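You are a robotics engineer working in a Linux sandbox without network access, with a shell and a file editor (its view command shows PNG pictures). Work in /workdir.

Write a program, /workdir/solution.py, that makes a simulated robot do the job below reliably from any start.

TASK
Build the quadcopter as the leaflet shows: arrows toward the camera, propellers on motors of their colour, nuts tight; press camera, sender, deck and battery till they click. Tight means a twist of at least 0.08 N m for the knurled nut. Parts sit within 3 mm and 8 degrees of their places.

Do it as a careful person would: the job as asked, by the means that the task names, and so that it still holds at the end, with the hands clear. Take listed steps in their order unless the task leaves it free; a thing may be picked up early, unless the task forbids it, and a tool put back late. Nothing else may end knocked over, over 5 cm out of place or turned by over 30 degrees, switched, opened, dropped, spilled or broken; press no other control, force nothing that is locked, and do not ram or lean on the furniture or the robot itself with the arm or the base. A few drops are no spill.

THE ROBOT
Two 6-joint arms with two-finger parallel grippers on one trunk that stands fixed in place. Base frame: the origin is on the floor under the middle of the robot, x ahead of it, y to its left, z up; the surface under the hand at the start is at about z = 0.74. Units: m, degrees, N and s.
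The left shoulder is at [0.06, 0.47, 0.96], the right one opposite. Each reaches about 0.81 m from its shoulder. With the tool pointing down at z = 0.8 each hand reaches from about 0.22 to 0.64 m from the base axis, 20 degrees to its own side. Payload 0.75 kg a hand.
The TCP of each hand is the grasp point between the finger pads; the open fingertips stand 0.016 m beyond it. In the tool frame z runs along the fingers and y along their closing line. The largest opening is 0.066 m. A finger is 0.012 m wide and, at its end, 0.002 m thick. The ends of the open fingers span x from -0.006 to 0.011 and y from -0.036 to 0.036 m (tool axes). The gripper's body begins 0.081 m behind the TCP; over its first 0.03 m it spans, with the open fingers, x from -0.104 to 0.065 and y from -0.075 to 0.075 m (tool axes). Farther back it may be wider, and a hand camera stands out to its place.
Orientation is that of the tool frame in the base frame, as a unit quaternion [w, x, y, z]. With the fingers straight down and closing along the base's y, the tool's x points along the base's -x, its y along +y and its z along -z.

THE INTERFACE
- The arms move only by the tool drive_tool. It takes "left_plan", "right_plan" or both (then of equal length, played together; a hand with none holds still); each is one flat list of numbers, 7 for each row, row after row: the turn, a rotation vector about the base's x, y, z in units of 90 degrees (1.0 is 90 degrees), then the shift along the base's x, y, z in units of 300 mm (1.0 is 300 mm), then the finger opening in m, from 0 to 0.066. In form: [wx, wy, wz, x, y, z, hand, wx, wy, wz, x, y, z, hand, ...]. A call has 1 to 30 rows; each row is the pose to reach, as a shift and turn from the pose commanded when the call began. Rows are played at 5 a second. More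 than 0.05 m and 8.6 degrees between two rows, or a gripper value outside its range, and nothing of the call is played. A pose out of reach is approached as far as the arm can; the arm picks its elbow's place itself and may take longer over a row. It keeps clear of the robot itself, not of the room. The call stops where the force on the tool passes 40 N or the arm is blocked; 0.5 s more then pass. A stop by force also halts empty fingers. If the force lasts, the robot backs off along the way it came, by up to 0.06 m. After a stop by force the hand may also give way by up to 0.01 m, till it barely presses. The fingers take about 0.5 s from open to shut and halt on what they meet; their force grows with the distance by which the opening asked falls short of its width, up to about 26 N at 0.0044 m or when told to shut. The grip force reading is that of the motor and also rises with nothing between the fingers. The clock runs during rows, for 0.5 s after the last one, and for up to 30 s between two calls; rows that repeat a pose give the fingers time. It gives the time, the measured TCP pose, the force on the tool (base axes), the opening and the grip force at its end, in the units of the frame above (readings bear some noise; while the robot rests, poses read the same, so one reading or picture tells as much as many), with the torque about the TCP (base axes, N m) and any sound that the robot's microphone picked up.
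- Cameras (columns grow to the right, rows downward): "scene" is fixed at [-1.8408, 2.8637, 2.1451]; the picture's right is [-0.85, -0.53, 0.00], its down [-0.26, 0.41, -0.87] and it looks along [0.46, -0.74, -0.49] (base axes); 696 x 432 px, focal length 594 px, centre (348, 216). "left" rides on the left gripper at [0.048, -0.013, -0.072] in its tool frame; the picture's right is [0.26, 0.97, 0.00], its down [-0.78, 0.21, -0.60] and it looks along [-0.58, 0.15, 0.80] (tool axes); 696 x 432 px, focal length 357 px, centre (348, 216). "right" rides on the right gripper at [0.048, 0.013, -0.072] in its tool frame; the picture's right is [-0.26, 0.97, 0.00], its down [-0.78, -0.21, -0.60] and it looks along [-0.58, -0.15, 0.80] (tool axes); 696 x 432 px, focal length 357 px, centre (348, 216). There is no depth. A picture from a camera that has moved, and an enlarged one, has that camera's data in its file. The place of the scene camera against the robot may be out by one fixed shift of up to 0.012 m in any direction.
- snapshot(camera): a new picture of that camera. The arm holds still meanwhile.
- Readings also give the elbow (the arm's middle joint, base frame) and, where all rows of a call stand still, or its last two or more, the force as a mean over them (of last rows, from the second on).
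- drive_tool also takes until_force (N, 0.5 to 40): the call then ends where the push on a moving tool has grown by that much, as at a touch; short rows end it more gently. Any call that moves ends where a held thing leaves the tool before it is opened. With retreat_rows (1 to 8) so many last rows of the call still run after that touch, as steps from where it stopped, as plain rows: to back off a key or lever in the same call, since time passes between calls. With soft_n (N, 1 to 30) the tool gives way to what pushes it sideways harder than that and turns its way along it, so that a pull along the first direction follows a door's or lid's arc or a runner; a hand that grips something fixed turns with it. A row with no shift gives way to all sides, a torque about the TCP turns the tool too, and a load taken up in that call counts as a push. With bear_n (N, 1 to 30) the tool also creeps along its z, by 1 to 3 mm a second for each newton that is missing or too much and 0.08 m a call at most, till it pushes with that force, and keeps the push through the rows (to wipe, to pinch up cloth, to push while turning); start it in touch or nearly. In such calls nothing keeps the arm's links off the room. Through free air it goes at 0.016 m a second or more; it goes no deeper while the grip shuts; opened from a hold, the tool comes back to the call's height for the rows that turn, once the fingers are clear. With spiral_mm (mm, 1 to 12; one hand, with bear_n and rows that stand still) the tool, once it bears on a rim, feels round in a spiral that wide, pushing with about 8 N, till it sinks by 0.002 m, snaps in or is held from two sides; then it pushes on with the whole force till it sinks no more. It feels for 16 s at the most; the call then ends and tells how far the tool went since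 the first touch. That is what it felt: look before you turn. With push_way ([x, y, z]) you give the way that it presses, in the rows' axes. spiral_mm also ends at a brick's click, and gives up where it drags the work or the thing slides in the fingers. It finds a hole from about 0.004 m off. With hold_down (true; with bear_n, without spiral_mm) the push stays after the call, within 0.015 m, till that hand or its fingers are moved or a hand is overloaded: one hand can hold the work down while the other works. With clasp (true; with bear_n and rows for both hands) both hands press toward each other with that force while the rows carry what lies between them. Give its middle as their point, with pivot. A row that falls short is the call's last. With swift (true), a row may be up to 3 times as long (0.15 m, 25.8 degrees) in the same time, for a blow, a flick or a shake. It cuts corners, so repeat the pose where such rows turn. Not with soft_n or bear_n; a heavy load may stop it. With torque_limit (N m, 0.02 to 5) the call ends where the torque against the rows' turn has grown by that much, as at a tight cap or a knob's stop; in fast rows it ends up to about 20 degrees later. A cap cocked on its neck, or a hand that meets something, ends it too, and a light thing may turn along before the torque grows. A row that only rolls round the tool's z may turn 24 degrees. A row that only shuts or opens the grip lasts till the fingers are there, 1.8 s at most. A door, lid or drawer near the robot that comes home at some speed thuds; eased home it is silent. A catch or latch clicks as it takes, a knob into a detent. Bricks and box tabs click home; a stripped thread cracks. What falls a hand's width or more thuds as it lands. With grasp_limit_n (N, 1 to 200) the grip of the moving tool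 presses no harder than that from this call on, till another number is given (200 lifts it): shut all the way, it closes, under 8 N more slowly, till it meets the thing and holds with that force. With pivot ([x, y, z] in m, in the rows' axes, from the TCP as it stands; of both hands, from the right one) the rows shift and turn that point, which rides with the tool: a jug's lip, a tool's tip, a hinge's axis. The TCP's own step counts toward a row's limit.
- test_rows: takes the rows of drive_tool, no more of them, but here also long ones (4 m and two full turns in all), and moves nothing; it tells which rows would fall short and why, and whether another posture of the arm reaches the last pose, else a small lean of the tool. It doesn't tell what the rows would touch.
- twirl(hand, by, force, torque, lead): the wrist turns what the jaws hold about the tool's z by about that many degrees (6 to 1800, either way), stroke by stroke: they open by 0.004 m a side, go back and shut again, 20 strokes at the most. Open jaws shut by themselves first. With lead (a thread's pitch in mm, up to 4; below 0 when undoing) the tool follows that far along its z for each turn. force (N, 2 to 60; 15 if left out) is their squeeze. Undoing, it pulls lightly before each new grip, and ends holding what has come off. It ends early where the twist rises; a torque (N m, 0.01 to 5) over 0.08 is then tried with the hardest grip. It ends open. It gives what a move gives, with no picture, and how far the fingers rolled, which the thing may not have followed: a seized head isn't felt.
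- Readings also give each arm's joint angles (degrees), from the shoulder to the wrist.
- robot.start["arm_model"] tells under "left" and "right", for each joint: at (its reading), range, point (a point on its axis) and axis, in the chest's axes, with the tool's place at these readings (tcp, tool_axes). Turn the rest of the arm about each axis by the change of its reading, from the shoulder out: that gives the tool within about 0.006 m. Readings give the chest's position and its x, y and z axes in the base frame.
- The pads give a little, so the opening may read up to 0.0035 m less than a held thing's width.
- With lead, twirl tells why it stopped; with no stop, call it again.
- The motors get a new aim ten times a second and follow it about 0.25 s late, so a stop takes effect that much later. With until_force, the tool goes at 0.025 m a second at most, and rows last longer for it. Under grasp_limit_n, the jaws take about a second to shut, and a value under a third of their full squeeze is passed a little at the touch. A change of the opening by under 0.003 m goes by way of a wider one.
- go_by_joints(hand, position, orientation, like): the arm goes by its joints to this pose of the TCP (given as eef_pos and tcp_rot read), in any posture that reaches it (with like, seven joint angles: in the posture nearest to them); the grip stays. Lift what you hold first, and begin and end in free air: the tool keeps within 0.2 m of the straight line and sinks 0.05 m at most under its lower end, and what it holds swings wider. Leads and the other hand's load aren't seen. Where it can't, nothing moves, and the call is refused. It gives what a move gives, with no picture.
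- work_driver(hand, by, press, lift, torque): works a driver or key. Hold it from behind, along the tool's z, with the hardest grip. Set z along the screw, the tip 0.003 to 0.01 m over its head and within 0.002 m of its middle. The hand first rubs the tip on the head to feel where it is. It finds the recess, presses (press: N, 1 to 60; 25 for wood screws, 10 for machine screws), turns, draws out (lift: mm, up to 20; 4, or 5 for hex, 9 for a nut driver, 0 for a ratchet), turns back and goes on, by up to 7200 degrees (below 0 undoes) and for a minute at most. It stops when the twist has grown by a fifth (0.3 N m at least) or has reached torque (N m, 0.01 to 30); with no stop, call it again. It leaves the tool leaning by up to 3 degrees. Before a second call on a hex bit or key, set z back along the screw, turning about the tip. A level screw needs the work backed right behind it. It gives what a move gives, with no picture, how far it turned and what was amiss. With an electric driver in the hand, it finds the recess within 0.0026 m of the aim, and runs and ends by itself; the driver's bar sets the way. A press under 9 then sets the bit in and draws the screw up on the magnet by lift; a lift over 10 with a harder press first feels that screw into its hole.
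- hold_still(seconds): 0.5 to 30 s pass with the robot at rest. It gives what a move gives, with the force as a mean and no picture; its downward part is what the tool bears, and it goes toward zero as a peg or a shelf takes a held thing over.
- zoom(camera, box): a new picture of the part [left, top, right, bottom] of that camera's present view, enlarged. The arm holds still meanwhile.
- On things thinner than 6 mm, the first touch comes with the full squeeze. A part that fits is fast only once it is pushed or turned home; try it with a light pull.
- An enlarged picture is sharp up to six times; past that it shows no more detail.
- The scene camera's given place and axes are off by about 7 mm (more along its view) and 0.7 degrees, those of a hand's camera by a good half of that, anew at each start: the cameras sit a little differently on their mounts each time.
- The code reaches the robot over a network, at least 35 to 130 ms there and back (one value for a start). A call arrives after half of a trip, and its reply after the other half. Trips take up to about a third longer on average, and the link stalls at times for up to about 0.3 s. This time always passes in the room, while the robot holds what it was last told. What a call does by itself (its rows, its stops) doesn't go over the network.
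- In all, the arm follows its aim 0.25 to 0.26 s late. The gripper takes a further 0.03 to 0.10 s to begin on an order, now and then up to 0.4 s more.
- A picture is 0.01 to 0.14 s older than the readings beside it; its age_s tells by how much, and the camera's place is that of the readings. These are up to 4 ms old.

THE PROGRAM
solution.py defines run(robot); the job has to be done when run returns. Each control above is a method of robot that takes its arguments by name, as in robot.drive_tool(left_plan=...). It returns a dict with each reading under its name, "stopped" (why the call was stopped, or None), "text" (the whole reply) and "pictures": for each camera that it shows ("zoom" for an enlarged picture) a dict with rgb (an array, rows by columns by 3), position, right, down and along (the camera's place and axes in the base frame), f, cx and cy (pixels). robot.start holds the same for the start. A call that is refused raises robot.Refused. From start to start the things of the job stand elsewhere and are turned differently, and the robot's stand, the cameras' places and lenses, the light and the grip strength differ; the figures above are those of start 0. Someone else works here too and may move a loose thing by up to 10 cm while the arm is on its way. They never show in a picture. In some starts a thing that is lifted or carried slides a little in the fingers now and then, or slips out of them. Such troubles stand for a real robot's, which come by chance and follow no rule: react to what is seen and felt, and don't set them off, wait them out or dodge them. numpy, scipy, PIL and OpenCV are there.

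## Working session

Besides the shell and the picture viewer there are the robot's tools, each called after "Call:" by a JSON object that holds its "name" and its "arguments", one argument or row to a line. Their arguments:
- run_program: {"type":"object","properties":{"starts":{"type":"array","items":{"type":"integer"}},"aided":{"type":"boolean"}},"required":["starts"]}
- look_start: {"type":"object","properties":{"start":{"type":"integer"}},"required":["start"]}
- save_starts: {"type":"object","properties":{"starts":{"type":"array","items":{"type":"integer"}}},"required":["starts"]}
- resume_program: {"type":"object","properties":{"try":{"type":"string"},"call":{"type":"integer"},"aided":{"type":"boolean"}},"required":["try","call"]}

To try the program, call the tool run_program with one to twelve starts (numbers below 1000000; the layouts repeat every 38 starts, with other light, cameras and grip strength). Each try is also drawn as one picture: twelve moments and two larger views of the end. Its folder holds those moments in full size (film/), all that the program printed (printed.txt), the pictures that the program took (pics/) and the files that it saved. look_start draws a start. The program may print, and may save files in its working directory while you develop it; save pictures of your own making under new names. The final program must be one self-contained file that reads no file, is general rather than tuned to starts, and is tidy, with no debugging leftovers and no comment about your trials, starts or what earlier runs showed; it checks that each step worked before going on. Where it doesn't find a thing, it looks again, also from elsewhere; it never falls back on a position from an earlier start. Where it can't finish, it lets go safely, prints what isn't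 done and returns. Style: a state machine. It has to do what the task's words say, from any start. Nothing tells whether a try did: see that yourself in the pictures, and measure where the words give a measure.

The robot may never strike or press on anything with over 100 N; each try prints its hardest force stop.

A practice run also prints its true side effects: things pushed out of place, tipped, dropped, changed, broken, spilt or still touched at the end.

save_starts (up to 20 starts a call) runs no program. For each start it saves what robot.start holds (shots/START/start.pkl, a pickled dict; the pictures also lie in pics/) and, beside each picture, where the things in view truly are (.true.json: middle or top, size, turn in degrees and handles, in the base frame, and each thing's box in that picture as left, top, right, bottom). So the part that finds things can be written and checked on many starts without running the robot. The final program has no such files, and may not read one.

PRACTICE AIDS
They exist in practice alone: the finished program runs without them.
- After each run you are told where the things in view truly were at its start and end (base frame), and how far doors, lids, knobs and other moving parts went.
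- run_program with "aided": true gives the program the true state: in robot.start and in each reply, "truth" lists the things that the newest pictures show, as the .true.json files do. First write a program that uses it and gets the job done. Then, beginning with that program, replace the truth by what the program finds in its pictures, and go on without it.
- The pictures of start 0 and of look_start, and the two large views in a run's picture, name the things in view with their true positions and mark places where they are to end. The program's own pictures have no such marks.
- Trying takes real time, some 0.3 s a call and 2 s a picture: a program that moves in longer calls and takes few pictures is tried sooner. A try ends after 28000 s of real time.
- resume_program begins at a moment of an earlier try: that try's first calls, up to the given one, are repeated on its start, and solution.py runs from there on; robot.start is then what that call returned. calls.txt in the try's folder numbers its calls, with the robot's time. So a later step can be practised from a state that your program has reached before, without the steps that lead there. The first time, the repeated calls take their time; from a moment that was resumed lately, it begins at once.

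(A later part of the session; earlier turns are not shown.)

```bash
cd /workdir; sed -n 340,660p src/k_job.py
```

```text
            return State.CHOOSE
        if gap < min(move.start_gap, 8) and self.looked is not thing:
            self.looked = thing
            return State.CHOOSE
        self.move = move._replace(start_gap=gap or move.start_gap)
        return State.GRASP

    def grasp(self):
        """Goes down round the thing under the camera's eye, and shuts the fingers."""
        hand, thing, grasp = self.hand, self.move.thing, self.move.grasp
        hand.line(raised(thing.T @ grasp.T, 16), 20, opening=grasp.width + 14)
        self.views.insert(0, hand.look())
        self.must_see(thing, self.views, 5)
        if self.move.start_gap < FINGER_ROOM[0][0]:
            hand.settle(raised(thing.T @ grasp.T, 13), opening=grasp.width + self.move.start_gap)
        for _ in range(3):
            hand.settle(thing.T @ grasp.T)
            self.must_see(thing, [hand.look()], 3)
            if norm((thing.T @ grasp.T - hand.tool)[:3, 3]) < 3:
                break
        else:
            raise Trouble(f'the fingers did not get round the {thing.kind.name}')
        hold = inv(hand.tool) @ thing.T
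        hand.grip(0)
        if self.move.dragged:
            return State.DRAG
        if not -4 < hand.width - grasp.width < 1.5:
            if hand.width < 1:
                self.doubt(thing)
            elif len(self.planner.failures) > 1:
                self.lose(thing)
            raise Trouble(f'the fingers shut to {hand.width:.1f} mm on the {thing.kind.name}')
        hold[1, 3] = inv(grasp.T)[1, 3]
        hand.load, hand.hold, hand.held_width, hand.tries = thing, hold, grasp.width, 0
        self.room.put(thing, hand.tool @ hold)
        hand.withdraw(22)
        self.see_load(hand.look(), spread(1.5, 3, 1, 0.5))
        return State.CARRY

    def drag(self):
        hand, move = self.hand, self.move
        hand.line(move.goal @ inv(move.start) @ hand.tool, 6, free=False)
        self.room.put(move.thing, move.goal)
        hand.grip(move.grasp.width + move.goal_gap)
        hand.withdraw()
        self.lose(move.thing)
        return State.SEARCH

    def carry(self):
        hand, step = self.hand, self.move.step
        hand.travel(hand.above(self.over_goal(0), 14 + (step.kind.entry if step else 8)))
        return State.ALIGN if step else State.SET_DOWN

    def set_down(self):
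        """Lowers the load step by step: it may have slid down in the fingers."""
        hand = self.hand
        self.see_load(hand.look())
        for height in (16, 10, 5, 0):
            if hand.force[2] < 8:
                hand.line(self.over_goal(height), 3 + height / 2, free=False)
        hand.bear(2, apply(hand.tool, TIP))
        return State.RELEASE

    # ---- fitting

    def align(self):
        """Brings the part just over its pins or its pocket. If it hides the frame, peeks past it."""
        hand, frame, entry = self.hand, self.room.frame, self.move.step.kind.entry
        hand.sounds, hand.tries, self.blind = '', hand.tries + 1, 0
        view = hand.look()
        self.see_load(view)
        if self.showing(view) < ENOUGH_EDGES or not self.see(frame, [view], 12):
            aside = hand.above(shifted(hand.tool, 35 * unit(hand.tool[:3, 0] * [1, 1, 0])), 15)
            self.must_see(frame, [hand.look_from(aside)], 12)
            view = hand.look_from(hand.above(self.over_goal(0), entry + 10))
        misfit = self.misfit(view)
        if norm(misfit[:5]) > 6 or -misfit[5] > entry + 24:
            hand.line(self.over_goal(entry + 10), 10)
            self.misfit(hand.look())
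        if hand.load.kind is NUT:
            return State.FEEL
        hand.line(self.over_goal(entry + 2), 8)
        return State.INSERT

    def feel(self):
        """Stands a nut off centre on the top of its shaft, which tells how far from the camera it is."""
        hand, top = self.hand, SHAFT_TOP - NUT_LOOSE
        aside = 4 * hand.tool[:3, 1]
        hand.settle(shifted(self.over_goal(top + 5), aside))
        self.misfit(hand.look())
        hand.line(shifted(self.over_goal(top - 2), aside), 3, free=False)
        for push in (4, 4.5, 5, 6):
            hand.bear(push, hand.load.T[:3, 3])
            if hand.force[2] > 3.8:
                break
        view = hand.look()
        too_low, sight = top + self.misfit(view)[5], hand.load.middle - view.eye
        if abs(too_low) < 4.5:
            hand.hold = inv(hand.tool) @ shifted(hand.load.T, sight / sight[2] * too_low)
        hand.line(shifted(self.over_goal(top + 4), aside), 4)
        hand.line(self.over_goal(top + 3), 4)
        return State.INSERT

    def insert(self):
        """Bears lightly and slides by what the camera shows till the part sinks and comes to rest.
        Where it stands on a pin or a wall, taps all round that place."""
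        hand, kind = self.hand, self.move.step.kind
        stuck, push, lowest = 0, 3.5, np.inf
        for _ in range(32):
            misfit = self.misfit(hand.look())
            height, off, touches = -misfit[5], norm(misfit[3:5]), hand.force[2] > 3.8
            sinks, lowest = height < lowest - 0.9, min(height, lowest)
            stuck = 0 if sinks else stuck + touches
            push = np.clip(push + 0.4 * max(4.5 - hand.force[2], -2) * (touches or not sinks), 2.5, 8)
            home = height < (kind.slides if stuck > 1 else 1.9 if touches else 0.4) and off < 2.2
            if kind is NUT:
                home &= height < 0.9 + 0.2 * stuck
            if home or self.clicked():
                return State.PRESS if kind.clicks else State.RELEASE
            if off > 6 or norm(misfit[:2]) > 9 or stuck > 5 or height < -4:
                break
            slide = np.r_[misfit[2] * (kind.period > 0), (1 if touches else 0.7) * misfit[3:5]]
            threaded = 4 < height < kind.entry - 4.5
            if threaded and sinks and kind not in PROPELLERS.values():
                hand.line(raised(hand.tool, max(-0.5 - height, -18)), 5, free=False)
            elif touches and not sinks:
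                radius = (0.7, 1.2, 0.5, 1.6, 0.9)[stuck - 1]
                ring = [np.r_[0, radius * rz(60 * k + 30 * stuck)[:2, 0]] for k in range(6)]
                hand.tap(push, hand.load.T[:3, 3], slide + np.array(ring + [np.zeros(3)]))
            else:
                hand.bear(push + threaded, hand.load.T[:3, 3], slide)
        raise Trouble(f'the {kind.name} does not go in')

    def press(self):
        """Presses ever harder till the part clicks."""
        hand, forces = self.hand, [27, 21, 15, 10, 6]
        while not self.clicked():
            if not forces:
                return State.PULL
            hand.bear(forces.pop(), hand.load.T[:3, 3], rows=2)
        return State.RELEASE

    def pull(self):
        """Where no click was heard, the part is fast if it lifts the frame."""
        if not self.lifts_frame(unseen=True):
            raise Trouble(f'the {self.move.step.kind.name} does not click')
        self.finished(self.move.step)
        return State.RELEASE

    def release(self):
        hand, move = self.hand, self.move
        self.room.put(move.thing, self.over_goal(0) @ hand.hold)
        if self.clicked():
            print(f'The {move.thing.kind.name}', 'holds against a pull.' if move.step.done else 'has clicked.')
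            self.fitted(move.thing, move.step)
        hand.load, hand.sounds = None, ''
        hand.bear(1, apply(hand.tool, TIP))
        hand.grip(move.grasp.width + min(move.goal_gap, 8))
        hand.withdraw(35)
        return State.INSPECT

    def inspect(self):
        """Looks whether the thing has stayed where it was put."""
        thing, step = self.move.thing, self.move.step
        self.hand.grip(OPEN)
        view = self.see_assembly(5) if step else self.hand.look()
        if thing.seat is None:
            self.must_see(thing, [view], 5)
            if step and not self.adopt(thing, view):
                raise Trouble(f'the {thing.kind.name} does not sit in its place')
        return State.CHOOSE

    def straighten(self):
        """Swings a propeller back toward its place, with one blade loose between the fingers."""
        blade = self.crooked_blade()
        self.swung.append(blade)
        move = self.planner.straightening(blade)
        if not move:
            return State.CHOOSE
        hand, grasp = self.use(move.hand), move.grasp
        hand.travel(hand.above(blade.T @ grasp.T, 25), OPEN)
        self.see_assembly(10)
        hand.line(raised(blade.T @ grasp.T, 12), 8, opening=grasp.width + move.start_gap)
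        hand.settle(blade.T @ grasp.T)
        self.see_assembly(4)
        hand.grip(grasp.width + 1.5)
        for _ in range(3):
            self.room.mount(blade, blade.seat @ pose(R=rz(np.clip(-yaw_of(blade.seat), -SWING / 3, SWING / 3))))
            hand.settle(blade.T @ grasp.T, 3)
        hand.grip(grasp.width + move.goal_gap)
        hand.withdraw(35)
        hand.grip(OPEN)
        self.see_assembly(5)
        for step in self.steps:
            step.done &= step.kind is not NUT or norm((step.seat - blade.seat)[:2, 3]) > 1
        return State.CHOOSE

    # ---- screwing

    def on_nut(self, nut, aside=0.0):
        """The tool's pose at the start of a stroke, with the nut so far from the wrist's axis."""
        T = pose(nut.T[:3, 3] + (TIP[2] + 4) * UP, ry(180))
        return T @ pose(R=rz(-STROKE / 2 - self.hand.joints_for(T)[5])) @ pose(-aside * rz(35)[:, 0])

    def take_nut(self, nut, aside):
        hand = self.hand
        hand.roll(-STROKE / 2, 30)
        self.must_see(self.room.frame, [hand.look()], 4)
        if norm((self.on_nut(nut, aside) - hand.tool)[:3, 3] * [1, 1, 0.5]) > 1.1:
            hand.settle(self.on_nut(nut, aside))

    def turn_nut(self, nut, angle, **options):
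        hand, start = self.hand, self.hand.q[5]
        hand.roll(hand.aim[5] + angle, 0, **options)
        if not 12 < hand.width < 18:
            raise Trouble('the fingers lost the nut')
        nut.seat = raised(nut.seat, max(THREAD * (start - hand.q[5]) / 360, NUT_TIGHT - nut.seat[2, 3]))

    def screw(self):
        """Runs a nut down in long strokes till it is nearly on the propeller."""
        step = self.loose_nut()
        nut, hand = step.part, self.use(self.nearest_hand(step.part.middle))
        hand.travel(hand.above(self.on_nut(nut), 25), OPEN)
        if not self.see(nut, [self.see_assembly(10)], 5):
            step.part = None
            self.lose(nut)
            raise Trouble('the nut has come off')
        if self.crooked_blade():
            return State.STRAIGHTEN
        self.room.mount(nut, nut.seat)
        hand.line(self.on_nut(nut), 6, opening=30)
        for _ in range(8):
            left = 360 * (nut.seat[2, 3] - NUT_TIGHT - 0.3) / THREAD
            if left < 30 or hand.stopped:
                break
            self.take_nut(nut, 0)
            self.turn_nut(nut, min(left, STROKE), torque_limit=0.06)
        return State.TIGHTEN

    def tighten(self):
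        """Turns on by small steps, with the nut well within the pads, till the wrist feels it is tight."""
        hand, step = self.hand, self.loose_nut()
        for spare in (0.04, 0.03, 0.015, 0):
            self.take_nut(step.part, 2)
            twists = [0]
            for _ in range(13):
                self.turn_nut(step.part, 7)
                twists.append(hand.twist())
                twist = np.mean(twists[-2:]) - WRIST_FRICTION
                if twist > TIGHT + spare:
                    print(f'A nut is tight at {twist:.2f} N m.')
                    step.seat = step.part.seat = pose([*step.seat[:2, 3], NUT_TIGHT])
                    self.finished(step)
                    hand.grip(30)
                    hand.withdraw(35)
                    return State.CHOOSE
        raise Trouble('the nut does not get tight')

    # ---- ending

    def recover(self):
        """Gets the working hand back into free air."""
        if self.hand.load and self.clicked():
            return State.RELEASE
        for hand in self.hands:
            if hand.dropped:
                self.lose(hand.load)
                hand.load = None
        hand, step = self.hand, self.move and self.move.step
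        if not hand.load:
            hand.grip(hand.width + 8)
        elif step and (np.abs(self.over_goal(0) - hand.tool)[:3, 3] < [5, 5, step.kind.entry]).all():
            return State.BACK_OUT
        if hand.pressed or hand.clearances([hand.tool], hand.obstacles())[0] < 12:
            hand.withdraw(15)
        return State.CHOOSE

    def back_out(self):
        """Draws back a part that went in only some way, unless it sticks and lifts the frame."""
        self.moves += 1
        if not self.lifts_frame(unseen=False):
            return State.RECOVER
        self.hand.tries += 1
        return State.INSERT if self.hand.tries < 4 else State.RELEASE

    def check(self):
        """Looks the propellers and nuts over from both sides."""
        frame, views = self.room.frame, []
        for hand in self.hands:
            views += [hand.look_from(T) for T in self.use(hand).viewpoints(frame.middle, 230, 2)]
        verdicts = {step: [] for step in self.steps if step.seat[2, 3] >= MOTOR_TOP and not step.kind.clicks}
        for view in views:
            if self.see(frame, [view], 8):
                self.see_blades(view)
                for step, verdict in verdicts.items():
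                    if self.see(step.part, [view], 3):
                        verdict.append(self.sits(step.part, step.seat, view))
        if self.crooked_blade():
            return State.CHOOSE
        for step, verdict in verdicts.items():
            step.done = any(verdict) or not verdict
        self.moves = MOST_MOVES
        return State.FINISH

    def finish(self):
        """Sets down what is still held and takes the hands away."""
        for hand in self.hands:
            if hand.load:
                self.hand, self.move = hand, self.planner.dropping(hand.load)
                if self.move and self.moves < MOST_MOVES + 5:
                    self.take_over()
                    self.carry()
                hand.let_go()
        for hand in self.hands:
            hand.park()
        return State.DONE


def run(robot):
    Job(robot).run()
```

```bash
cd /workdir; cat dev/fr.py | head -80; cat dev/mont.py | head -30; ls runs/042_start232/pics | head -5; ls runs/042_start232/pics | wc -l
```

```text
"""replay of FINAL-build runs from pics/ only. Final(run).views(a,b); .job after first survey"""
from dv import *
import json,core,time
class Stub:
    def __init__(s):
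        s.start={'stopped':None}
        for h,a,p in (('left',[15.8,5.2,0,93.5,0,82.2,15.7],[.4257,.3665,1.0086]),('right',[53.3,22.5,0,67.5,.1,91,53],[.3385,-.0958,1.0149])):
            s.start.update({h+'_joint angles':a,h+'_eef_pos':p,h+'_width':.066,h+'_contact_force':[0,0,0],h+'_wrist_torque':[0,0,0]})
class Final:
    def __init__(s,run):
        s.d='/workdir/runs/'+run+'/pics/'; s.job=j=Job(Stub()); s.H={h.hand:h for h in j.hands}
        s.P=sorted((int(f.split('_')[0]),f.split('_')[1][:-4],f[:-4]) for f in os.listdir(s.d) if f.endswith('png') and 'scene' not in f)
        for n,h,f in s.P[:2]: s.H[h].gain=white_balance(cv2.imread(s.d+f+'.png')[...,::-1])
        s.P=s.P[2:]; V=[s.view(p) for p in s.P[:34]]
        for k,h in enumerate(j.hands):
            h.mount=find_mount(h.hand,V[11*k:11*k+11])
            for v in V[11*k:11*k+11]: j.calibrate_on(h.placed(v))
        for v in V[22:]: j.calibrate_on(v.arm.placed(v))
        s.first=[v.arm.placed(v) for v in V]; j.room.survey(s.first); s.room=j.room
    def view(s,p):
        n,h,f=p; m=json.load(open(s.d+f+'.json')); a=s.H[h]
        R=np.array([m['right'],m['down'],m['along']]).T; u,_,vt=np.linalg.svd(R)
        q=inverse(h,pose(1e3*np.array(m['position']),u@vt)@inv(nominal_mount(h)))
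        v=View(dict(m,rgb=cv2.imread(s.d+f+'.png')[...,::-1]),a.gain,a.mount,forward(h,q+a.offsets),Shape(finger_solids(66,.8))); v.arm,v.q,v.n=a,q,n; return v
    def views(s,a,b): return [s.view(p) for p in s.P if a<=p[0]<=b]
def crops(V,p,half,n,size):
    ims=[]
    for v in best_views(V,p,half/2,n):
        c,d=v.project(p); z=2*half*v.f/d
        ims.append(label(cv2.warpAffine(v.rgb[...,::-1],np.array([[size/z,0,size/2-c[0]*size/z],[0,size/z,size/2-c[1]*size/z]]),(size,size),flags=cv2.INTER_CUBIC),str(v.n)))
    return ims+[np.zeros((size,size,3),np.uint8)]*(n-len(ims))
def verbose(least=0.3):
    fp=core.fit_part
    def fp2(kind,point,marked,views,*a):
        f=fp(kind,point,marked,views,*a)
        if f.quality>least: print('  ',kind.name,marked,point.round(),'->',apply(f.T,kind.shape.middle).round(),f'q{f.quality:.2f} s{f.support:.0f} m{f.merit:.2f} tilt {tilt_of(f.T):.0f}')
        return f
    core.fit_part=fp2
import sys,cv2,numpy as np
# mont.py out cols scale rot files...
out,cols,sc,rot=sys.argv[1],int(sys.argv[2]),float(sys.argv[3]),int(sys.argv[4])
ims=[]
for f in sys.argv[5:]:
    im=cv2.imread(f)
    if rot: im=im[::-1,::-1].copy()
    im=cv2.resize(im,(int(696*sc),int(432*sc)),interpolation=cv2.INTER_AREA)
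    cv2.putText(im,f.split('/')[-1][:-4],(2,12),0,0.4,(255,255,0),1)
    ims.append(im)
while len(ims)%cols: ims.append(ims[0]*0)
cv2.imwrite(out,np.vstack([np.hstack(ims[i:i+cols]) for i in range(0,len(ims),cols)]))
000_left.json
000_left.png
000_right.json
000_right.png
000_scene.json
812
```

```bash
cd /workdir; sed -n 1,140p src/j_hand.py
```

```text
# ---------------------------------------------------------------------------- a hand in the room

class Hand(Arm):
    """An arm that finds its way through the room and knows what it holds, and how."""

    def __init__(self, robot, hand, room):
        super().__init__(robot, hand)
        self.room, self.load, self.hold, self.held_width = room, None, None, 0.0
        self.tries = 0
        self.rest = pose([300, 470 * SIDE[hand], 1020], ry(180))

    @property
    def weight(self):
        return 5.0 if self.load and self.load is self.room.frame else 0.0

    @property
    def dropped(self):
        """Whether the load is gone. Fingers that lose the frame may halt on one of its boards."""
        least = self.held_width * (0.93 if self.load is self.room.frame else 0.6)
        return self.load is not None and ('left the tool' in self.stopped or self.width < least)

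    def play(self, aims, openings=None, **options):
        done = super().play(aims, openings, **options)
        if self.load:
            self.room.put(self.load, self.tool @ self.hold)
        if self.dropped:
            raise Trouble(f'the {self.load.kind.name} slipped out of the fingers')
        return done

    def clearances(self, tools, heights, margin=10):
        """How far the gripper and its load stay above everything, at each of some poses."""
        width = round(self.width) if self.load else OPEN
        points = np.concatenate(gripper_points(width, width))[::2]
        if self.load:
            points = np.r_[points, apply(self.hold, self.room.points_of(self.load))]
        return heights.clearance(apply_all(np.array(tools), points), margin)

    def obstacles(self):
        return self.room.heights(self.room.with_riders(self.load) if self.load else ())

    def within_reach(self, T, inward=0.0):
        """A pose drawn toward the shoulder by so much, or as far as it takes to reach it."""
        toward = unit((SHOULDER[self.hand] - T[:3, 3]) * [1, 1, 0])
        poses = np.array([shifted(T, toward * (inward + more)) for more in range(0, 90, 3)])
        return poses[(self.joints_for(poses)[:, 2] > 22).argmax()]

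    def above(self, T, least):
        """The lowest free pose that is at least so high over T."""
        poses = [raised(T, least + more) for more in range(0, 80, 5)]
        free = self.clearances(poses, self.obstacles(), 6) > 7
        return self.within_reach(poses[free.argmax()])

    def travel(self, T, opening=None):
        """Goes to a pose in free air by the lowest way that clears everything."""
        if not self.aim_known:
            self.jump(self.within_reach(raised(self.tool, 15)))
        heights, ends, best = self.obstacles(), (self.tool, T), (-np.inf, [T])
        first, last = np.minimum(self.clearances(ends, heights) - 3, 16)
        low = min(end[2, 3] for end in ends)
        for lift, inward in sorted(itertools.product(range(0, 300, 12), (0, 50, 130)), key=sum):
            turns = [self.within_reach(raised(end, max(0, low + lift - end[2, 3])), inward) for end in ends]
            q = self.joints_for(np.array([ends[0], *turns, T]))
            if not np.isfinite(q).all():
                continue
            spare = min(self.clearances([forward(self.hand, between + self.offsets) for between in
                                         np.linspace(a, b, 3 + int(norm((b - a) * [2, 2, 2, 1, 1, 0.5]) / 4))],
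                                        heights).min() - wanted
                        for a, b, wanted in zip(q, q[1:], (first, 16, last)))
            if spare > best[0]:
                best = spare, [way for way, end in zip(turns, ends) if norm(way - end) > 3] + [T]
            if spare >= 0:
                break
        self.follow(best[1], 15 if self.load is self.room.frame else 40, opening, free=False)

    def withdraw(self, height=45.0):
        self.line(self.above(self.tool, height), 12, free=self.load is not self.room.frame)

    def let_go(self):
        """Lowers the load on to whatever is under it and leaves it there."""
        with contextlib.suppress(Trouble):
            self.line(raised(self.tool, -self.clearances([self.tool], self.obstacles(), 0)[0]), 6, free=False)
        self.load = None
        self.grip(self.width + 8)
        self.withdraw()

    def park(self):
        if norm(self.tool - self.rest) > 25:
            self.travel(self.rest, None if self.load else OPEN)

    def viewpoints(self, point, distance, count):
        """Free poses that show a point from different sides and with different rolls of the wrist."""
        angles = np.array(list(itertools.product(range(-180, 180, 10), range(-35, 41, 5))))
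        sight = self.mount[:3, 3] + distance * unit([-0.54, 0.14 * SIDE[self.hand], 0.83])
        poses = np.array([pose(point, rz(yaw) @ ry(180 - pitch)) for yaw, pitch in angles]) @ pose(-sight)
        good = self.reaches(poses) & (self.clearances(poses, self.obstacles(), 20) > 40)
        good &= poses[:, 0, 3] - 100 * poses[:, 0, 2] > 240
        rolls = self.joints_for(poses)[:, 5]
        for k, roll in enumerate(np.linspace(-125, 125, count) * (1 if self.q[5] < 0 else -1)):
            if good.any():
                misfit = np.abs(rolls - roll) + 1.5 * np.abs(angles[:, 1] - (-30, 10)[k % 2])
                best = np.where(good, misfit, np.inf).argmin()
                good &= np.abs(angles - angles[best]).sum(1) > 20
                yield poses[best]

    def look_from(self, T):
        self.travel(T, None if self.load else OPEN)
        return self.look()
```

```bash
cd /workdir; cat src/e_arm.py
```

```text
# ---------------------------------------------------------------------------- one arm

COMPLIANCE = np.array([0.12, 0.141, 0.107, 0.7, 0.45, 0.7])


class Trouble(Exception):
    """Something didn't go as planned."""


class Arm:
    """Drives one arm by its joints, against their sag, friction and zero offsets."""

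    weight = 0.0

    def __init__(self, robot, hand):
        self.robot, self.hand = robot, hand
        self.offsets, self.mount, self.gain = np.zeros(6), nominal_mount(hand), np.ones(3)
        self.bias = np.zeros(6)
        self.opening, self.sounds, self.aim_known = OPEN, '', False
        self.read(robot.start)
        self.aim = self.q.copy()

    def read(self, reply):
        hand = self.hand
        q = np.array(reply[hand + '_joint angles'])[[0, 1, 3, 4, 5, 6]] * JOINT_SIGN[hand]
        place = forward(hand, q)[:3, 3]
        J = jacobian(hand, q, place)[3:]
        miss = 1e3 * np.array(reply[hand + '_eef_pos']) - place
        self.q = q + J.T @ np.linalg.solve(J @ J.T + 12 * np.eye(3), miss)
        self.width = 1e3 * reply[hand + '_width']
        self.force = np.array(reply[hand + '_contact_force'])
        self.torque = np.array(reply[hand + '_wrist_torque'])
        self.stopped = reply['stopped'] or ''
        self.sounds += str(reply.get('heard') or '')

    @property
    def tool(self):
        return forward(self.hand, self.q + self.offsets)

    @property
    def pressed(self):
        """Whether there is more force than the load's weight and the joints' friction, which shows most sideways."""
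        return norm((self.force + self.weight * UP) * [0.6, 0.6, 1]) > 10

    def joints_for(self, T):
        return inverse(self.hand, T) - self.offsets

    def reaches(self, T, bend=24.0):
        """Whether a pose, or each of a stack, is within reach with room to spare."""
        q = self.joints_for(T)
        return ((q > JOINT_LOW) & (q < JOINT_HIGH)).all(-1) & (q[..., 2] > bend)

    def aim_for(self, q, step):
        """The aim that brings the joints to q by this step."""
        sag, band = slack(self.hand, q)
        return q - sag - self.bias + band * np.clip(step / [0.1, 0.15, 0.4, 0.2, 0.2, 0.4], -1, 1)

    def play(self, aims, openings=None, **options):
        """Plays joint aims as rows; False if the call was stopped."""
        openings = [self.opening] * len(aims) if openings is None else openings
        for first in range(0, len(aims), 30):
            start, rows = forward(self.hand, self.aim), []
            for aim, opening in list(zip(aims, openings))[first:first + 30]:
                step = difference(forward(self.hand, aim), start)
                rows += [*step[:3] / 90, *step[3:] / 300, min(opening, OPEN) / 1e3]
                self.aim, self.opening = aim, opening
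            self.read(self.robot.drive_tool(**{self.hand + '_plan': [float(v) for v in rows]},
                                            **options))
            if self.stopped:
                self.aim, self.aim_known = self.aim_for(self.q, np.zeros(6)), False
                return False
        return True

    def steps(self, a, b, least=1):
        """Aims from a to b, each within one row's reach of the last."""
        for count in itertools.count(least):
            aims = np.linspace(a, b, count + 1)
            poses = [forward(self.hand, aim) for aim in aims]
            gaps = np.array([difference(*pair) for pair in zip(poses, poses[1:])]).reshape(-1, 2, 3)
            if (np.linalg.norm(gaps, axis=2) < [8.2, 47]).all() and np.abs(b - a).max() < 20 * count:
                return list(aims[1:])

    def follow(self, poses, pace=40.0, opening=None, free=True):
        """Goes through tool poses at pace mm a row. A free move also teaches the joints' bias."""
        aims, last = [self.aim], self.q
        for q in self.joints_for(np.array(poses)):
            if not (np.abs(q) < 174).all():
                raise Trouble('a pose is out of reach')
            shift = norm(forward(self.hand, q)[:3, 3] - forward(self.hand, last)[:3, 3])
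            aims += self.steps(aims[-1], self.aim_for(q, q - last), 1 + int(shift / pace))
            last = q
        if not self.play(aims[1:], None if opening is None else [opening] * len(aims)):
            raise Trouble(self.stopped)
        if norm(poses[-1][:3, 3] - self.tool[:3, 3]) > 9 and self.pressed:
            raise Trouble('something is in the way of the hand')
        if free and self.force[2] < 6:
            self.bias = self.bias + (0.3 if shift < 30 else 0.1) * np.clip(self.q - last, -0.6, 0.6)

    def line(self, T, pace=40.0, **options):
        """Goes straight to a pose, more slowly near the shoulder, where the arm is stiff."""
        pace *= min(1, norm((T[:3, 3] - SHOULDER[self.hand])[:2]) / 420) ** 2
        start = self.tool
        way = difference(T, start)
        count = 1 + int(norm(way[3:]) / 25)
        self.follow([nudged(start, way * (k + 1) / count) for k in range(count)], pace, **options)

    def settle(self, T, pace=8.0, **options):
        """Goes straight to a pose and corrects what is left."""
        for _ in range(3):
            self.line(T, pace, **options)
            if self.force[2] > 7.5 or not 0.9 < norm(difference(T, self.tool)[3:]) < 8:
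                break

    def roll(self, angle, opening, **options):
        """Sets the fingers, then turns the last joint to an angle. The others are eased lest they creep."""
        if opening != self.opening:
            eased = np.r_[self.aim_for(self.q, np.zeros(6))[:5], self.aim[5]]
            self.play([eased, eased], [self.opening, opening])
        aims = np.linspace(self.aim, [*self.aim[:5], angle], 2 + int(abs(angle - self.aim[5]) / 23))
        self.play(list(aims[1:]), **options)

    def twist(self):
        """The torque against a rising last joint."""
        return -self.torque @ self.tool[:3, 2]

    def bearing(self, force, point, slide, before=np.zeros(3)):
        """The aim that presses a point straight down from here, while the wrist alone turns it
        by slide[0] degrees and shifts it by slide[1:], coming from the slide before."""
        J = jacobian(self.hand, self.q + self.offsets, point)
        wrist = np.linalg.solve(J[2:5, 3:].T @ J[2:5, 3:] + 0.03 * np.eye(3), J[2:5, 3:].T)
        aim = self.aim_for(self.q + np.r_[0, 0, 0, wrist @ slide],
                           np.r_[0, 0.15 * force, 0, wrist @ (slide - before)])
        return aim - force * np.degrees(J[5]) / 1e3 * COMPLIANCE

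    def bear(self, force, point, slide=np.zeros(3), rows=1):
        if not self.play(self.steps(self.aim, self.bearing(force, point, slide), rows)):
            raise Trouble(self.stopped)

    def tap(self, force, point, slides):
        """Eases a point, slides it and presses it down again, once for each slide."""
        aims = [self.bearing(push, point, slide, before)
                for before, slide in zip([np.zeros(3), *slides], slides)
                for push in (-0.4, -0.4, force, force)]
        if not self.play(aims):
            raise Trouble(self.stopped)

    def jump(self, T):
        """Goes to a pose in free air by the robot's own joint move, which also resets the aim."""
        q = self.joints_for(T)
        self.bias = np.zeros(6)
        aim = self.aim_for(q, q - self.q)
        T = forward(self.hand, aim)
        turned = np.roll(Rotation.from_matrix(T[:3, :3]).as_quat(), 1)
        self.read(self.robot.go_by_joints(hand=self.hand, position=(T[:3, 3] / 1e3).tolist(),
                                          orientation=turned.tolist()))
        self.aim, self.aim_known = aim, not self.stopped

    def look(self):
        reply = self.robot.snapshot(camera=self.hand)
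        self.sounds += str(reply.get('heard') or '')
        view = View(reply['pictures'][self.hand], self.gain, self.mount, self.tool,
                    Shape(finger_solids(self.width, 0.8)))
        view.arm, view.q = self, self.q
        return view

    def placed(self, view):
        """Puts an earlier view where it was taken, by what is now known of the arm."""
        view.mount = self.mount
        view.move(forward(self.hand, view.q + self.offsets))
        return view

    def grip(self, opening):
        self.play([self.aim], [opening])
```

```bash
cd /workdir/runs; cat > /tmp/runs.py <<'E'
import sys
for r in sys.argv[1:]:
    L=[l.split() for l in open(f'/workdir/runs/{r}/calls.txt')]
    out=[];n=0
    for i,l in enumerate(L):
        if l[3]=='drive_tool': n+=1
        else:
            if n>=7: out.append(f"{L[i-n][0]}-{L[i-1][0]}(t{L[i-n][1]}..{L[i-1][1]})")
            n=0
    print(r,' '.join(out[:14]))
E
python /tmp/runs.py 042_start227 042_start229 042_start232
```

```text
042_start227 89-97(t122.0..130.8) 219-225(t257.8..264.2) 524-532(t542.7..551.7) 652-658(t673.8..685.1) 682-688(t731.0..739.0) 690-705(t740.2..756.0) 768-774(t829.9..843.1) 776-782(t844.1..857.9) 795-811(t877.3..898.3) 851-857(t938.4..950.3) 875-881(t985.4..996.7) 893-911(t1013.8..1029.9) 913-920(t1030.9..1043.5) 931-939(t1053.0..1061.2)
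042_start229 89-97(t141.4..149.4) 112-120(t168.5..176.9) 189-197(t254.9..263.2) 457-463(t515.0..521.7) 532-540(t596.0..604.6) 556-564(t625.7..634.4) 779-790(t863.6..879.0) 850-856(t958.3..970.3) 875-889(t1003.6..1020.1) 935-941(t1073.0..1086.2) 948-954(t1099.0..1110.6) 956-962(t1111.8..1124.2) 970-984(t1132.5..1150.5) 1065-1084(t1267.8..1292.0)
042_start232 83-91(t108.8..116.1) 106-114(t133.0..141.4) 192-200(t229.0..237.7) 284-290(t326.3..332.5) 309-315(t350.1..356.5) 320-328(t363.3..371.8) 354-360(t400.5..406.7) 604-612(t614.9..622.0) 783-789(t768.0..781.8) 823-839(t847.0..863.1) 852-860(t877.1..884.1) 914-920(t949.6..962.6) 922-928(t963.5..977.0) 947-964(t1009.6..1027.7)
```

```bash
cd /workdir/runs/042_start232; ls pics | grep png | sed -n 70,135p | tr '\n' ' '; echo; awk '$1>=270 && $1<=400' calls.txt | awk '{printf "%s:%s ",$1,substr($4,1,1)}'
```

```text
1136_right.png 1139_right.png 1141_right.png 1145_right.png 1148_right.png 114_left.png 1151_right.png 1153_right.png 1155_right.png 1157_right.png 1159_right.png 1165_right.png 1167_right.png 1170_right.png 1177_right.png 117_left.png 1182_right.png 1190_right.png 1195_right.png 1201_right.png 1208_right.png 120_left.png 1214_right.png 1232_left.png 1234_left.png 1238_left.png 123_left.png 1241_left.png 1243_left.png 1253_left.png 1257_right.png 1259_right.png 1263_right.png 1266_right.png 1268_right.png 1270_right.png 1272_right.png 1274_right.png 1276_right.png 1278_right.png 1284_right.png 1287_left.png 1289_left.png 1292_right.png 1295_right.png 134_left.png 138_right.png 140_right.png 144_right.png 147_right.png 150_right.png 152_right.png 154_right.png 157_right.png 159_right.png 162_right.png 164_right.png 166_right.png 171_right.png 175_left.png 177_left.png 180_left.png 183_left.png 186_left.png 188_left.png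 190_left.png 
270:s 271:d 272:d 273:s 274:d 275:s 276:d 277:s 278:d 279:s 280:d 281:s 282:d 283:s 284:d 285:d 286:d 287:d 288:d 289:d 290:d 291:s 292:d 293:d 294:s 295:d 296:s 297:d 298:s 299:d 300:s 301:d 302:s 303:d 304:s 305:d 306:s 307:d 308:s 309:d 310:d 311:d 312:d 313:d 314:d 315:d 316:s 317:d 318:d 319:s 320:d 321:d 322:d 323:d 324:d 325:d 326:d 327:d 328:d 329:s 330:d 331:s 332:d 333:s 334:d 335:d 336:d 337:s 338:d 339:d 340:s 341:d 342:d 343:s 344:d 345:s 346:d 347:s 348:d 349:s 350:d 351:s 352:d 353:s 354:d 355:d 356:d 357:d 358:d 359:d 360:d 361:s 362:d 363:d 364:d 365:d 366:d 367:s 368:d 369:d 370:s 371:d 372:s 373:d 374:d 375:s 376:d 377:d 378:s 379:d 380:s 381:d 382:s 383:d 384:s 385:d 386:s 387:d 388:s 389:d 390:s 391:d 392:s 393:d 394:s 395:d 396:s 397:d 398:s 399:d 400:d 
```

```bash
cd /workdir/runs/042_start232; F=$(ls pics/*.png | awk -F'[/_]' '$2>=280 && $2<=400' | sort -t/ -k2 -n); echo $F | tr ' ' '\n' | wc -l; echo $F | sed 's/pics\///g;s/.png//g'; python /workdir/dev/mont.py /tmp/m232.png 7 0.4 0 $F
```

```text
37
280_right 282_right 284_right 290_right 294_left 296_left 298_left 302_left 305_left 307_left 310_left 312_left 314_left 316_left 324_left 328_left 330_left 332_left 334_left 336_left 338_left 340_left 342_left 351_left 354_left 365_left 367_left 369_left 373_left 376_left 380_left 382_left 384_left 386_left 388_left 390_left 398_left
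```

View /tmp/m232.png

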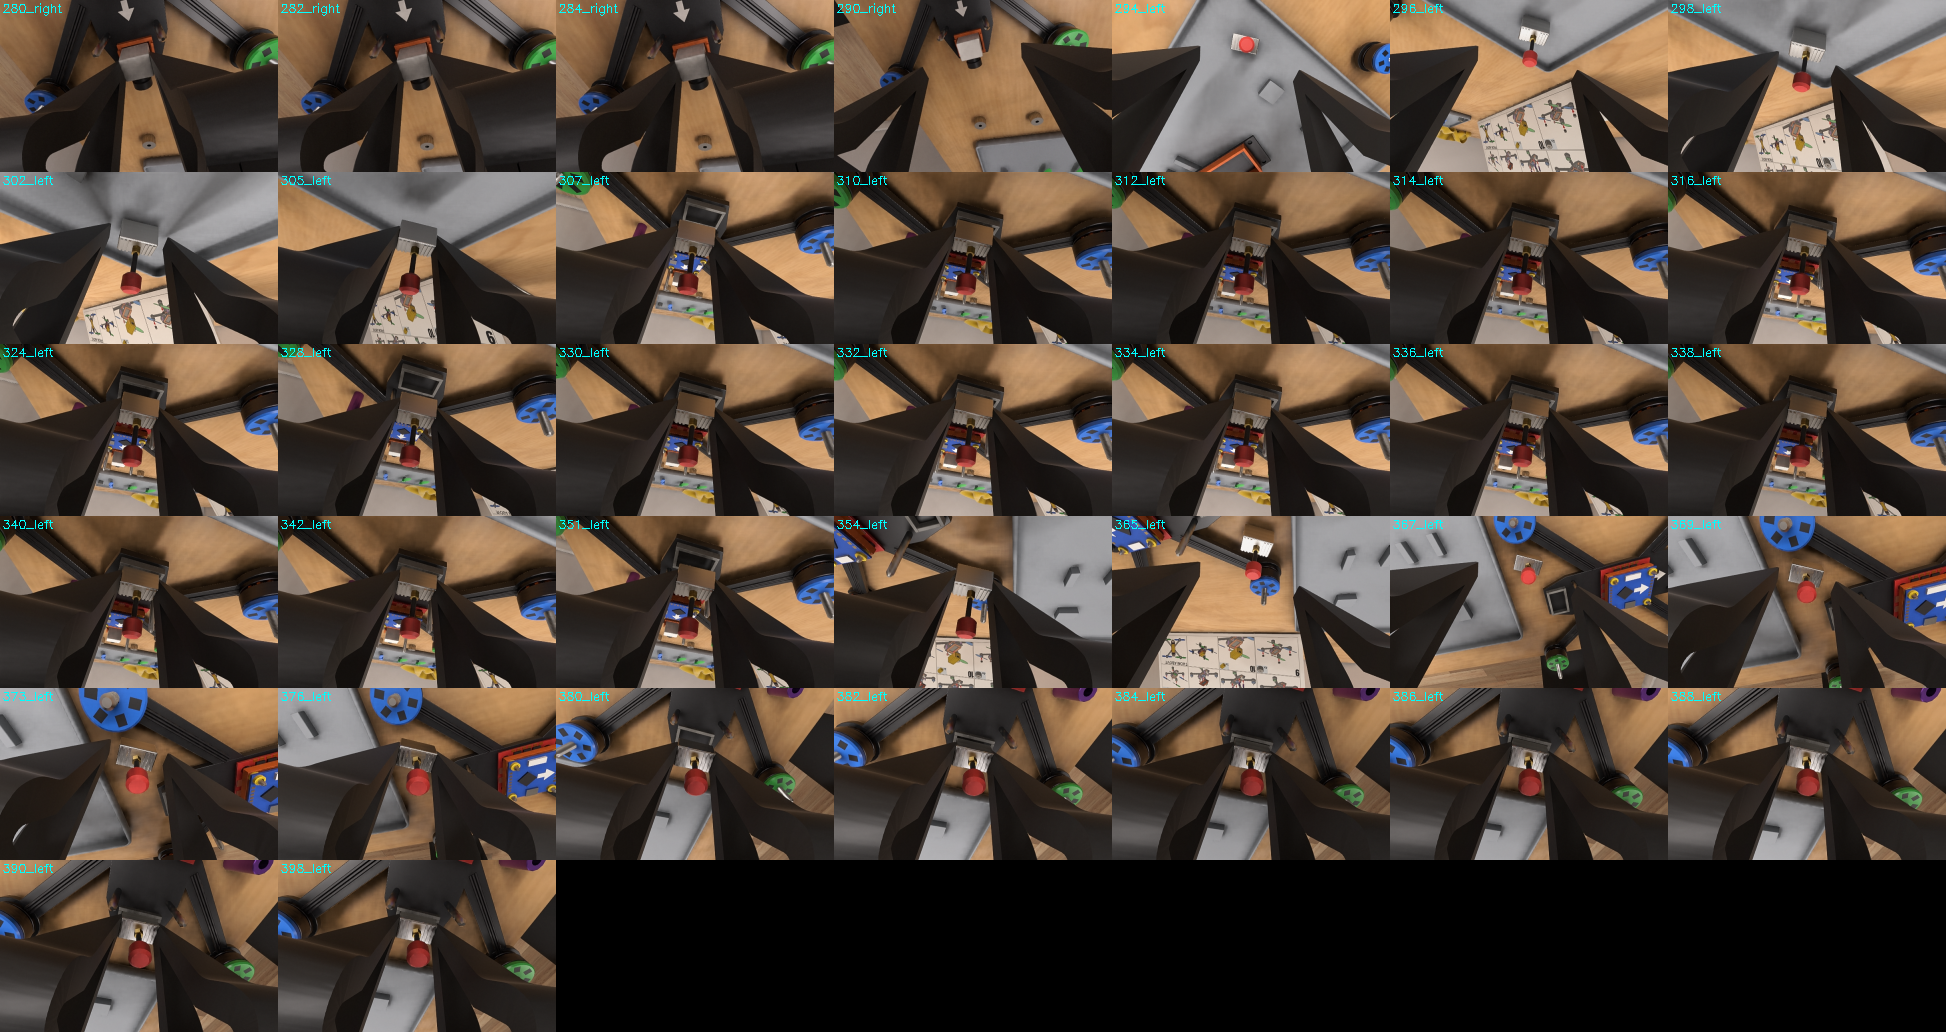

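```bash
cd /workdir; grep -l "holds against" runs/0[34]*/printed.txt | wc -l; ls -d runs/0[34]* | wc -l; grep -h "holds against" runs/0[34]*/printed.txt | sort | uniq -c; f=$(ls shots/*/pics/*left.true.json | head -1); head -c 700 $f; echo; grep -rhoi "heard[^|]\{0,50\}" runs/03[0-9]*/ --include=*.txt --include=*.log 2>/dev/null | sort | uniq -c | sort -rn | head; ls runs/040_start1034 | head
```

```text
4
70
      1 The camera holds against a pull.
      2 The deck holds against a pull.
      1 The sender holds against a pull.
{"time_s": 0.0, "things": [{"name": "quadcopter frame", "centre": [0.445, 0.056, 0.763], "size": [0.193, 0.193, 0.047], "yaw": 76.0, "tilt": 0, "foot_top_z": [0.74, 0.787], "box": [0, 36, 48, 106]}, {"name": "orange stack spacer", "centre": [0.43, 0.265, 0.753], "size": [0.038, 0.038, 0.005], "yaw": -90.0, "tilt": 0, "foot_top_z": [0.751, 0.756], "box": [179, 0, 232, 20]}, {"name": "blue flight board", "centre": [0.5, 0.265, 0.754], "size": [0.038, 0.038, 0.006], "yaw": -90.0, "tilt": 0, "foot_top_z": [0.751, 0.757], "box": [180, 48, 228, 104]}, {"name": "purple standoff", "centre": [0.499, 0.497, 0.754], "size": [0.01, 0.01, 0.028], "yaw": -113.0, "tilt": 0, "foot_top_z": [0.74, 0.768], "bo
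calls.txt
film
film.png
fits.pkl
img
log.pkl
out.txt
pics
printed.txt
solution.py
```

```bash
cd /workdir/runs; awk '$1>=205 && $1<=240' 042_start227/calls.txt | awk '{printf "%s:%s ",$1,substr($4,1,1)}'; echo; awk '$1>=445 && $1<=640' 042_start229/calls.txt | awk '{printf "%s:%s ",$1,substr($4,1,1)}'; echo; grep -l "holds against" 0[34]*/printed.txt; sed -n '555,566p' 042_start229/calls.txt;  sed -n '456,470p' 042_start229/calls.txt
```

```text
205:d 206:s 207:d 208:s 209:d 210:s 211:d 212:s 213:d 214:s 215:d 216:s 217:d 218:s 219:d 220:d 221:d 222:d 223:d 224:d 225:d 226:s 227:d 228:d 229:d 230:d 231:d 232:s 233:d 234:d 235:s 236:d 237:s 238:d 239:d 240:d 
445:d 446:s 447:d 448:s 449:d 450:s 451:d 452:s 453:d 454:s 455:d 456:s 457:d 458:d 459:d 460:d 461:d 462:d 463:d 464:s 465:d 466:d 467:d 468:d 469:d 470:s 471:d 472:s 473:d 474:s 475:d 476:d 477:d 478:s 479:d 480:d 481:s 482:d 483:s 484:d 485:s 486:d 487:s 488:d 489:s 490:d 491:s 492:d 493:s 494:d 495:s 496:d 497:s 498:d 499:s 500:d 501:s 502:d 503:s 504:d 505:s 506:d 507:s 508:d 509:s 510:d 511:s 512:d 513:s 514:d 515:d 516:d 517:d 518:s 519:d 520:s 521:d 522:s 523:d 524:d 525:d 526:s 527:d 528:d 529:s 530:d 531:s 532:d 533:d 534:d 535:d 536:d 537:d 538:d 539:d 540:d 541:s 542:d 543:s 544:d 545:s 546:d 547:d 548:d 549:d 550:s 551:d 552:d 553:s 554:d 555:s 556:d 557:d 558:d 559:d 560:d 561:d 562:d 563:d 564:d 565:s 566:d 567:s 568:d 569:s 570:d 571:d 572:s 573:d 574:d 575:s 576:d 577:s 578:d 579:s 580:d 581:s 582:d 583:s 584:d 585:s 586:d 587:s 588:d 589:s 590:d 591:s 592:d 593:s 594:d 595:s 596:d 597:s 598:d 599:d 600:d 601:d 602:s 603:d 604:s 605:d 606:s 607:d 608:d 609:d 610:s 611:d 612:d 613:s 614:d 615:s 616:d 617:s 618:d 619:s 620:d 621:s 622:d 623:s 624:d 625:s 626:d 627:s 628:d 629:s 630:d 631:s 632:d 633:s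 634:d 635:s 636:d 637:s 638:d 639:s 640:d 
041_start217/printed.txt
042_start227/printed.txt
042_start229/printed.txt
042_start232/printed.txt
555 624.8 s snapshot
556 625.7 s drive_tool
557 626.6 s drive_tool
558 627.4 s drive_tool
559 628.5 s drive_tool
560 629.5 s drive_tool
561 630.4 s drive_tool
562 631.4 s drive_tool
563 632.9 s drive_tool
564 634.4 s drive_tool
565 634.6 s snapshot
566 638.4 s drive_tool
456 513.7 s snapshot
457 515.0 s drive_tool
458 516.0 s drive_tool
459 517.0 s drive_tool
460 518.1 s drive_tool
461 519.1 s drive_tool
462 520.2 s drive_tool
463 521.7 s drive_tool
464 521.8 s snapshot
465 523.0 s drive_tool
466 523.9 s drive_tool
467 525.7 s drive_tool
468 527.1 s drive_tool
469 528.2 s drive_tool
470 528.3 s snapshot
```

```bash
cd /workdir
cat > solution.py <<'E'
def run(robot):
    s = robot.start
    hand = min(('left', 'right'), key=lambda h: robot.hold_still(seconds=0.5)[h + '_width'])
    def show(tag):
        r = robot.snapshot(camera=hand)
        t = r['truth']
        t = t['things'] if isinstance(t, dict) else t
        print(tag, [(x['name'], x['centre'], x['tilt'], x['foot_top_z']) for x in t
                    if any(k in x['name'] for k in ('frame', 'sender', 'camera', 'deck'))])
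    def drive(rows):
        r = robot.drive_tool(**{hand + '_plan': [float(v) for row in rows for v in row]})
        print('  z', r[hand + '_eef_pos'][2], 'F', r[hand + '_contact_force'], 'w', r[hand + '_width'], r['stopped'], r.get('heard'))
    show('start')
    drive([[0, 0, 0, 0, 0, 4 * k / 300, 0] for k in range(1, 16)])
    show('up 60')
    drive([[a * 2 / 90, b * 2 / 90, 0, 0, 0, c / 300, 0] for a, b, c in [(1, 0, 8), (0, 1, -8), (-1, 0, 8), (0, -1, -8)] * 4 + [(0, 0, 0)]])
    show('shaken')
E
```

```text
(no output)
```

Call:
{"name": "resume_program", "arguments": {
  "try": "042_start232",
  "call": 361,
  "aided": true
}}

```text
start 232: the program ran to its end; ended at 417 s after 7 calls; force stops 0; side effects: quad sender is still touched; picture: runs/043_start232/film.png
truly, at the start (base frame, m): quadcopter frame middle [0.552, -0.094, 0.763], turned -85.0 degrees; red power board middle [0.41, 0.115, 0.754], turned 0.0 degrees; orange stack spacer middle [0.48, 0.115, 0.753], turned -90.0 degrees; blue flight board middle [0.55, 0.115, 0.754], turned -90.0 degrees; purple standoff middle [0.38, 0.245, 0.758], turned -48.0 degrees; purple standoff middle [0.412, 0.263, 0.758], turned 144.0 degrees; purple standoff middle [0.354, -0.046, 0.754], turned 141.0 degrees; blue propeller middle [0.421, -0.447, 0.756], turned -86.0 degrees; green propeller middle [0.553, -0.452, 0.756], turned -97.0 degrees; blue propeller middle [0.619, -0.454, 0.756], turned -88.0 degrees; green propeller middle [0.487, -0.449, 0.756], turned -99.0 degrees; white flight camera middle [0.378, -0.165, 0.75], turned -8.0 degrees; silver video sender middle [0.602, 0.092, 0.766], turned -155.0 degrees; top deck middle [0.531, 0.229, 0.755], turned -22.0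 degrees; yellow flight battery middle [0.513, 0.342, 0.755], turned 96.0 degrees; knurled nut middle [0.473, -0.252, 0.746], turned 101.0 degrees
truly, at the end (base frame, m): quadcopter frame middle [0.407, -0.055, 0.822], turned 3.0 degrees; red power board middle [0.407, -0.054, 0.813], turned 3.0 degrees; purple standoff middle [0.381, 0.246, 0.758], turned -48.0 degrees; purple standoff middle [0.413, 0.264, 0.758], turned 144.0 degrees; purple standoff middle [0.354, -0.046, 0.754], turned 141.0 degrees; blue propeller middle [0.421, -0.447, 0.756], turned -86.0 degrees; green propeller middle [0.553, -0.452, 0.756], turned -97.0 degrees; blue propeller middle [0.619, -0.454, 0.756], turned -88.0 degrees; green propeller middle [0.487, -0.449, 0.756], turned -99.0 degrees; silver video sender middle [0.404, 0.006, 0.843], turned -177.0 degrees; top deck middle [0.532, 0.229, 0.755], turned -22.0 degrees; yellow flight battery middle [0.513, 0.342, 0.755], turned 96.0 degrees; knurled nut middle [0.385, -0.451, 0.75], turned -103.0 degrees; knurled nut middle [0.655, -0.348, 0.75], turned -23.0 degrees; knurled nut middle [0.395, -0.243, 0.746], turned 9.0 degrees; grey electronics tray middle [0.506, 0.186, 0.747], turned -90.0 degrees
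start [('quadcopter frame', [0.404, -0.055, 0.767], 2, [0.74, 0.795]), ('white flight camera', [0.408, -0.123, 0.763], 2, [0.752, 0.773]), ('silver video sender', [0.401, 0.009, 0.779], 2, [0.757, 0.802]), ('top deck', [0.532, 0.229, 0.755], 5, [0.744, 0.767])]
  z 0.8338 F [0.5, -1.4, -7.4] w 0.0229 None None
up 60 [('quadcopter frame', [0.405, -0.056, 0.822], 3, [0.791, 0.852]), ('white flight camera', [0.408, -0.124, 0.816], 3, [0.805, 0.826]), ('silver video sender', [0.402, 0.008, 0.835], 3, [0.812, 0.857]), ('top deck', [0.532, 0.229, 0.755], 5, [0.744, 0.767])]
  z 0.8422 F [-1.7, 2.8, -4.9] w 0.0229 None None
shaken [('quadcopter frame', [0.407, -0.055, 0.822], 10, [0.781, 0.864]), ('white flight camera', [0.411, -0.123, 0.808], 10, [0.796, 0.82]), ('silver video sender', [0.404, 0.006, 0.843], 10, [0.82, 0.866]), ('top deck', [0.532, 0.229, 0.755], 5, [0.744, 0.767])]
```

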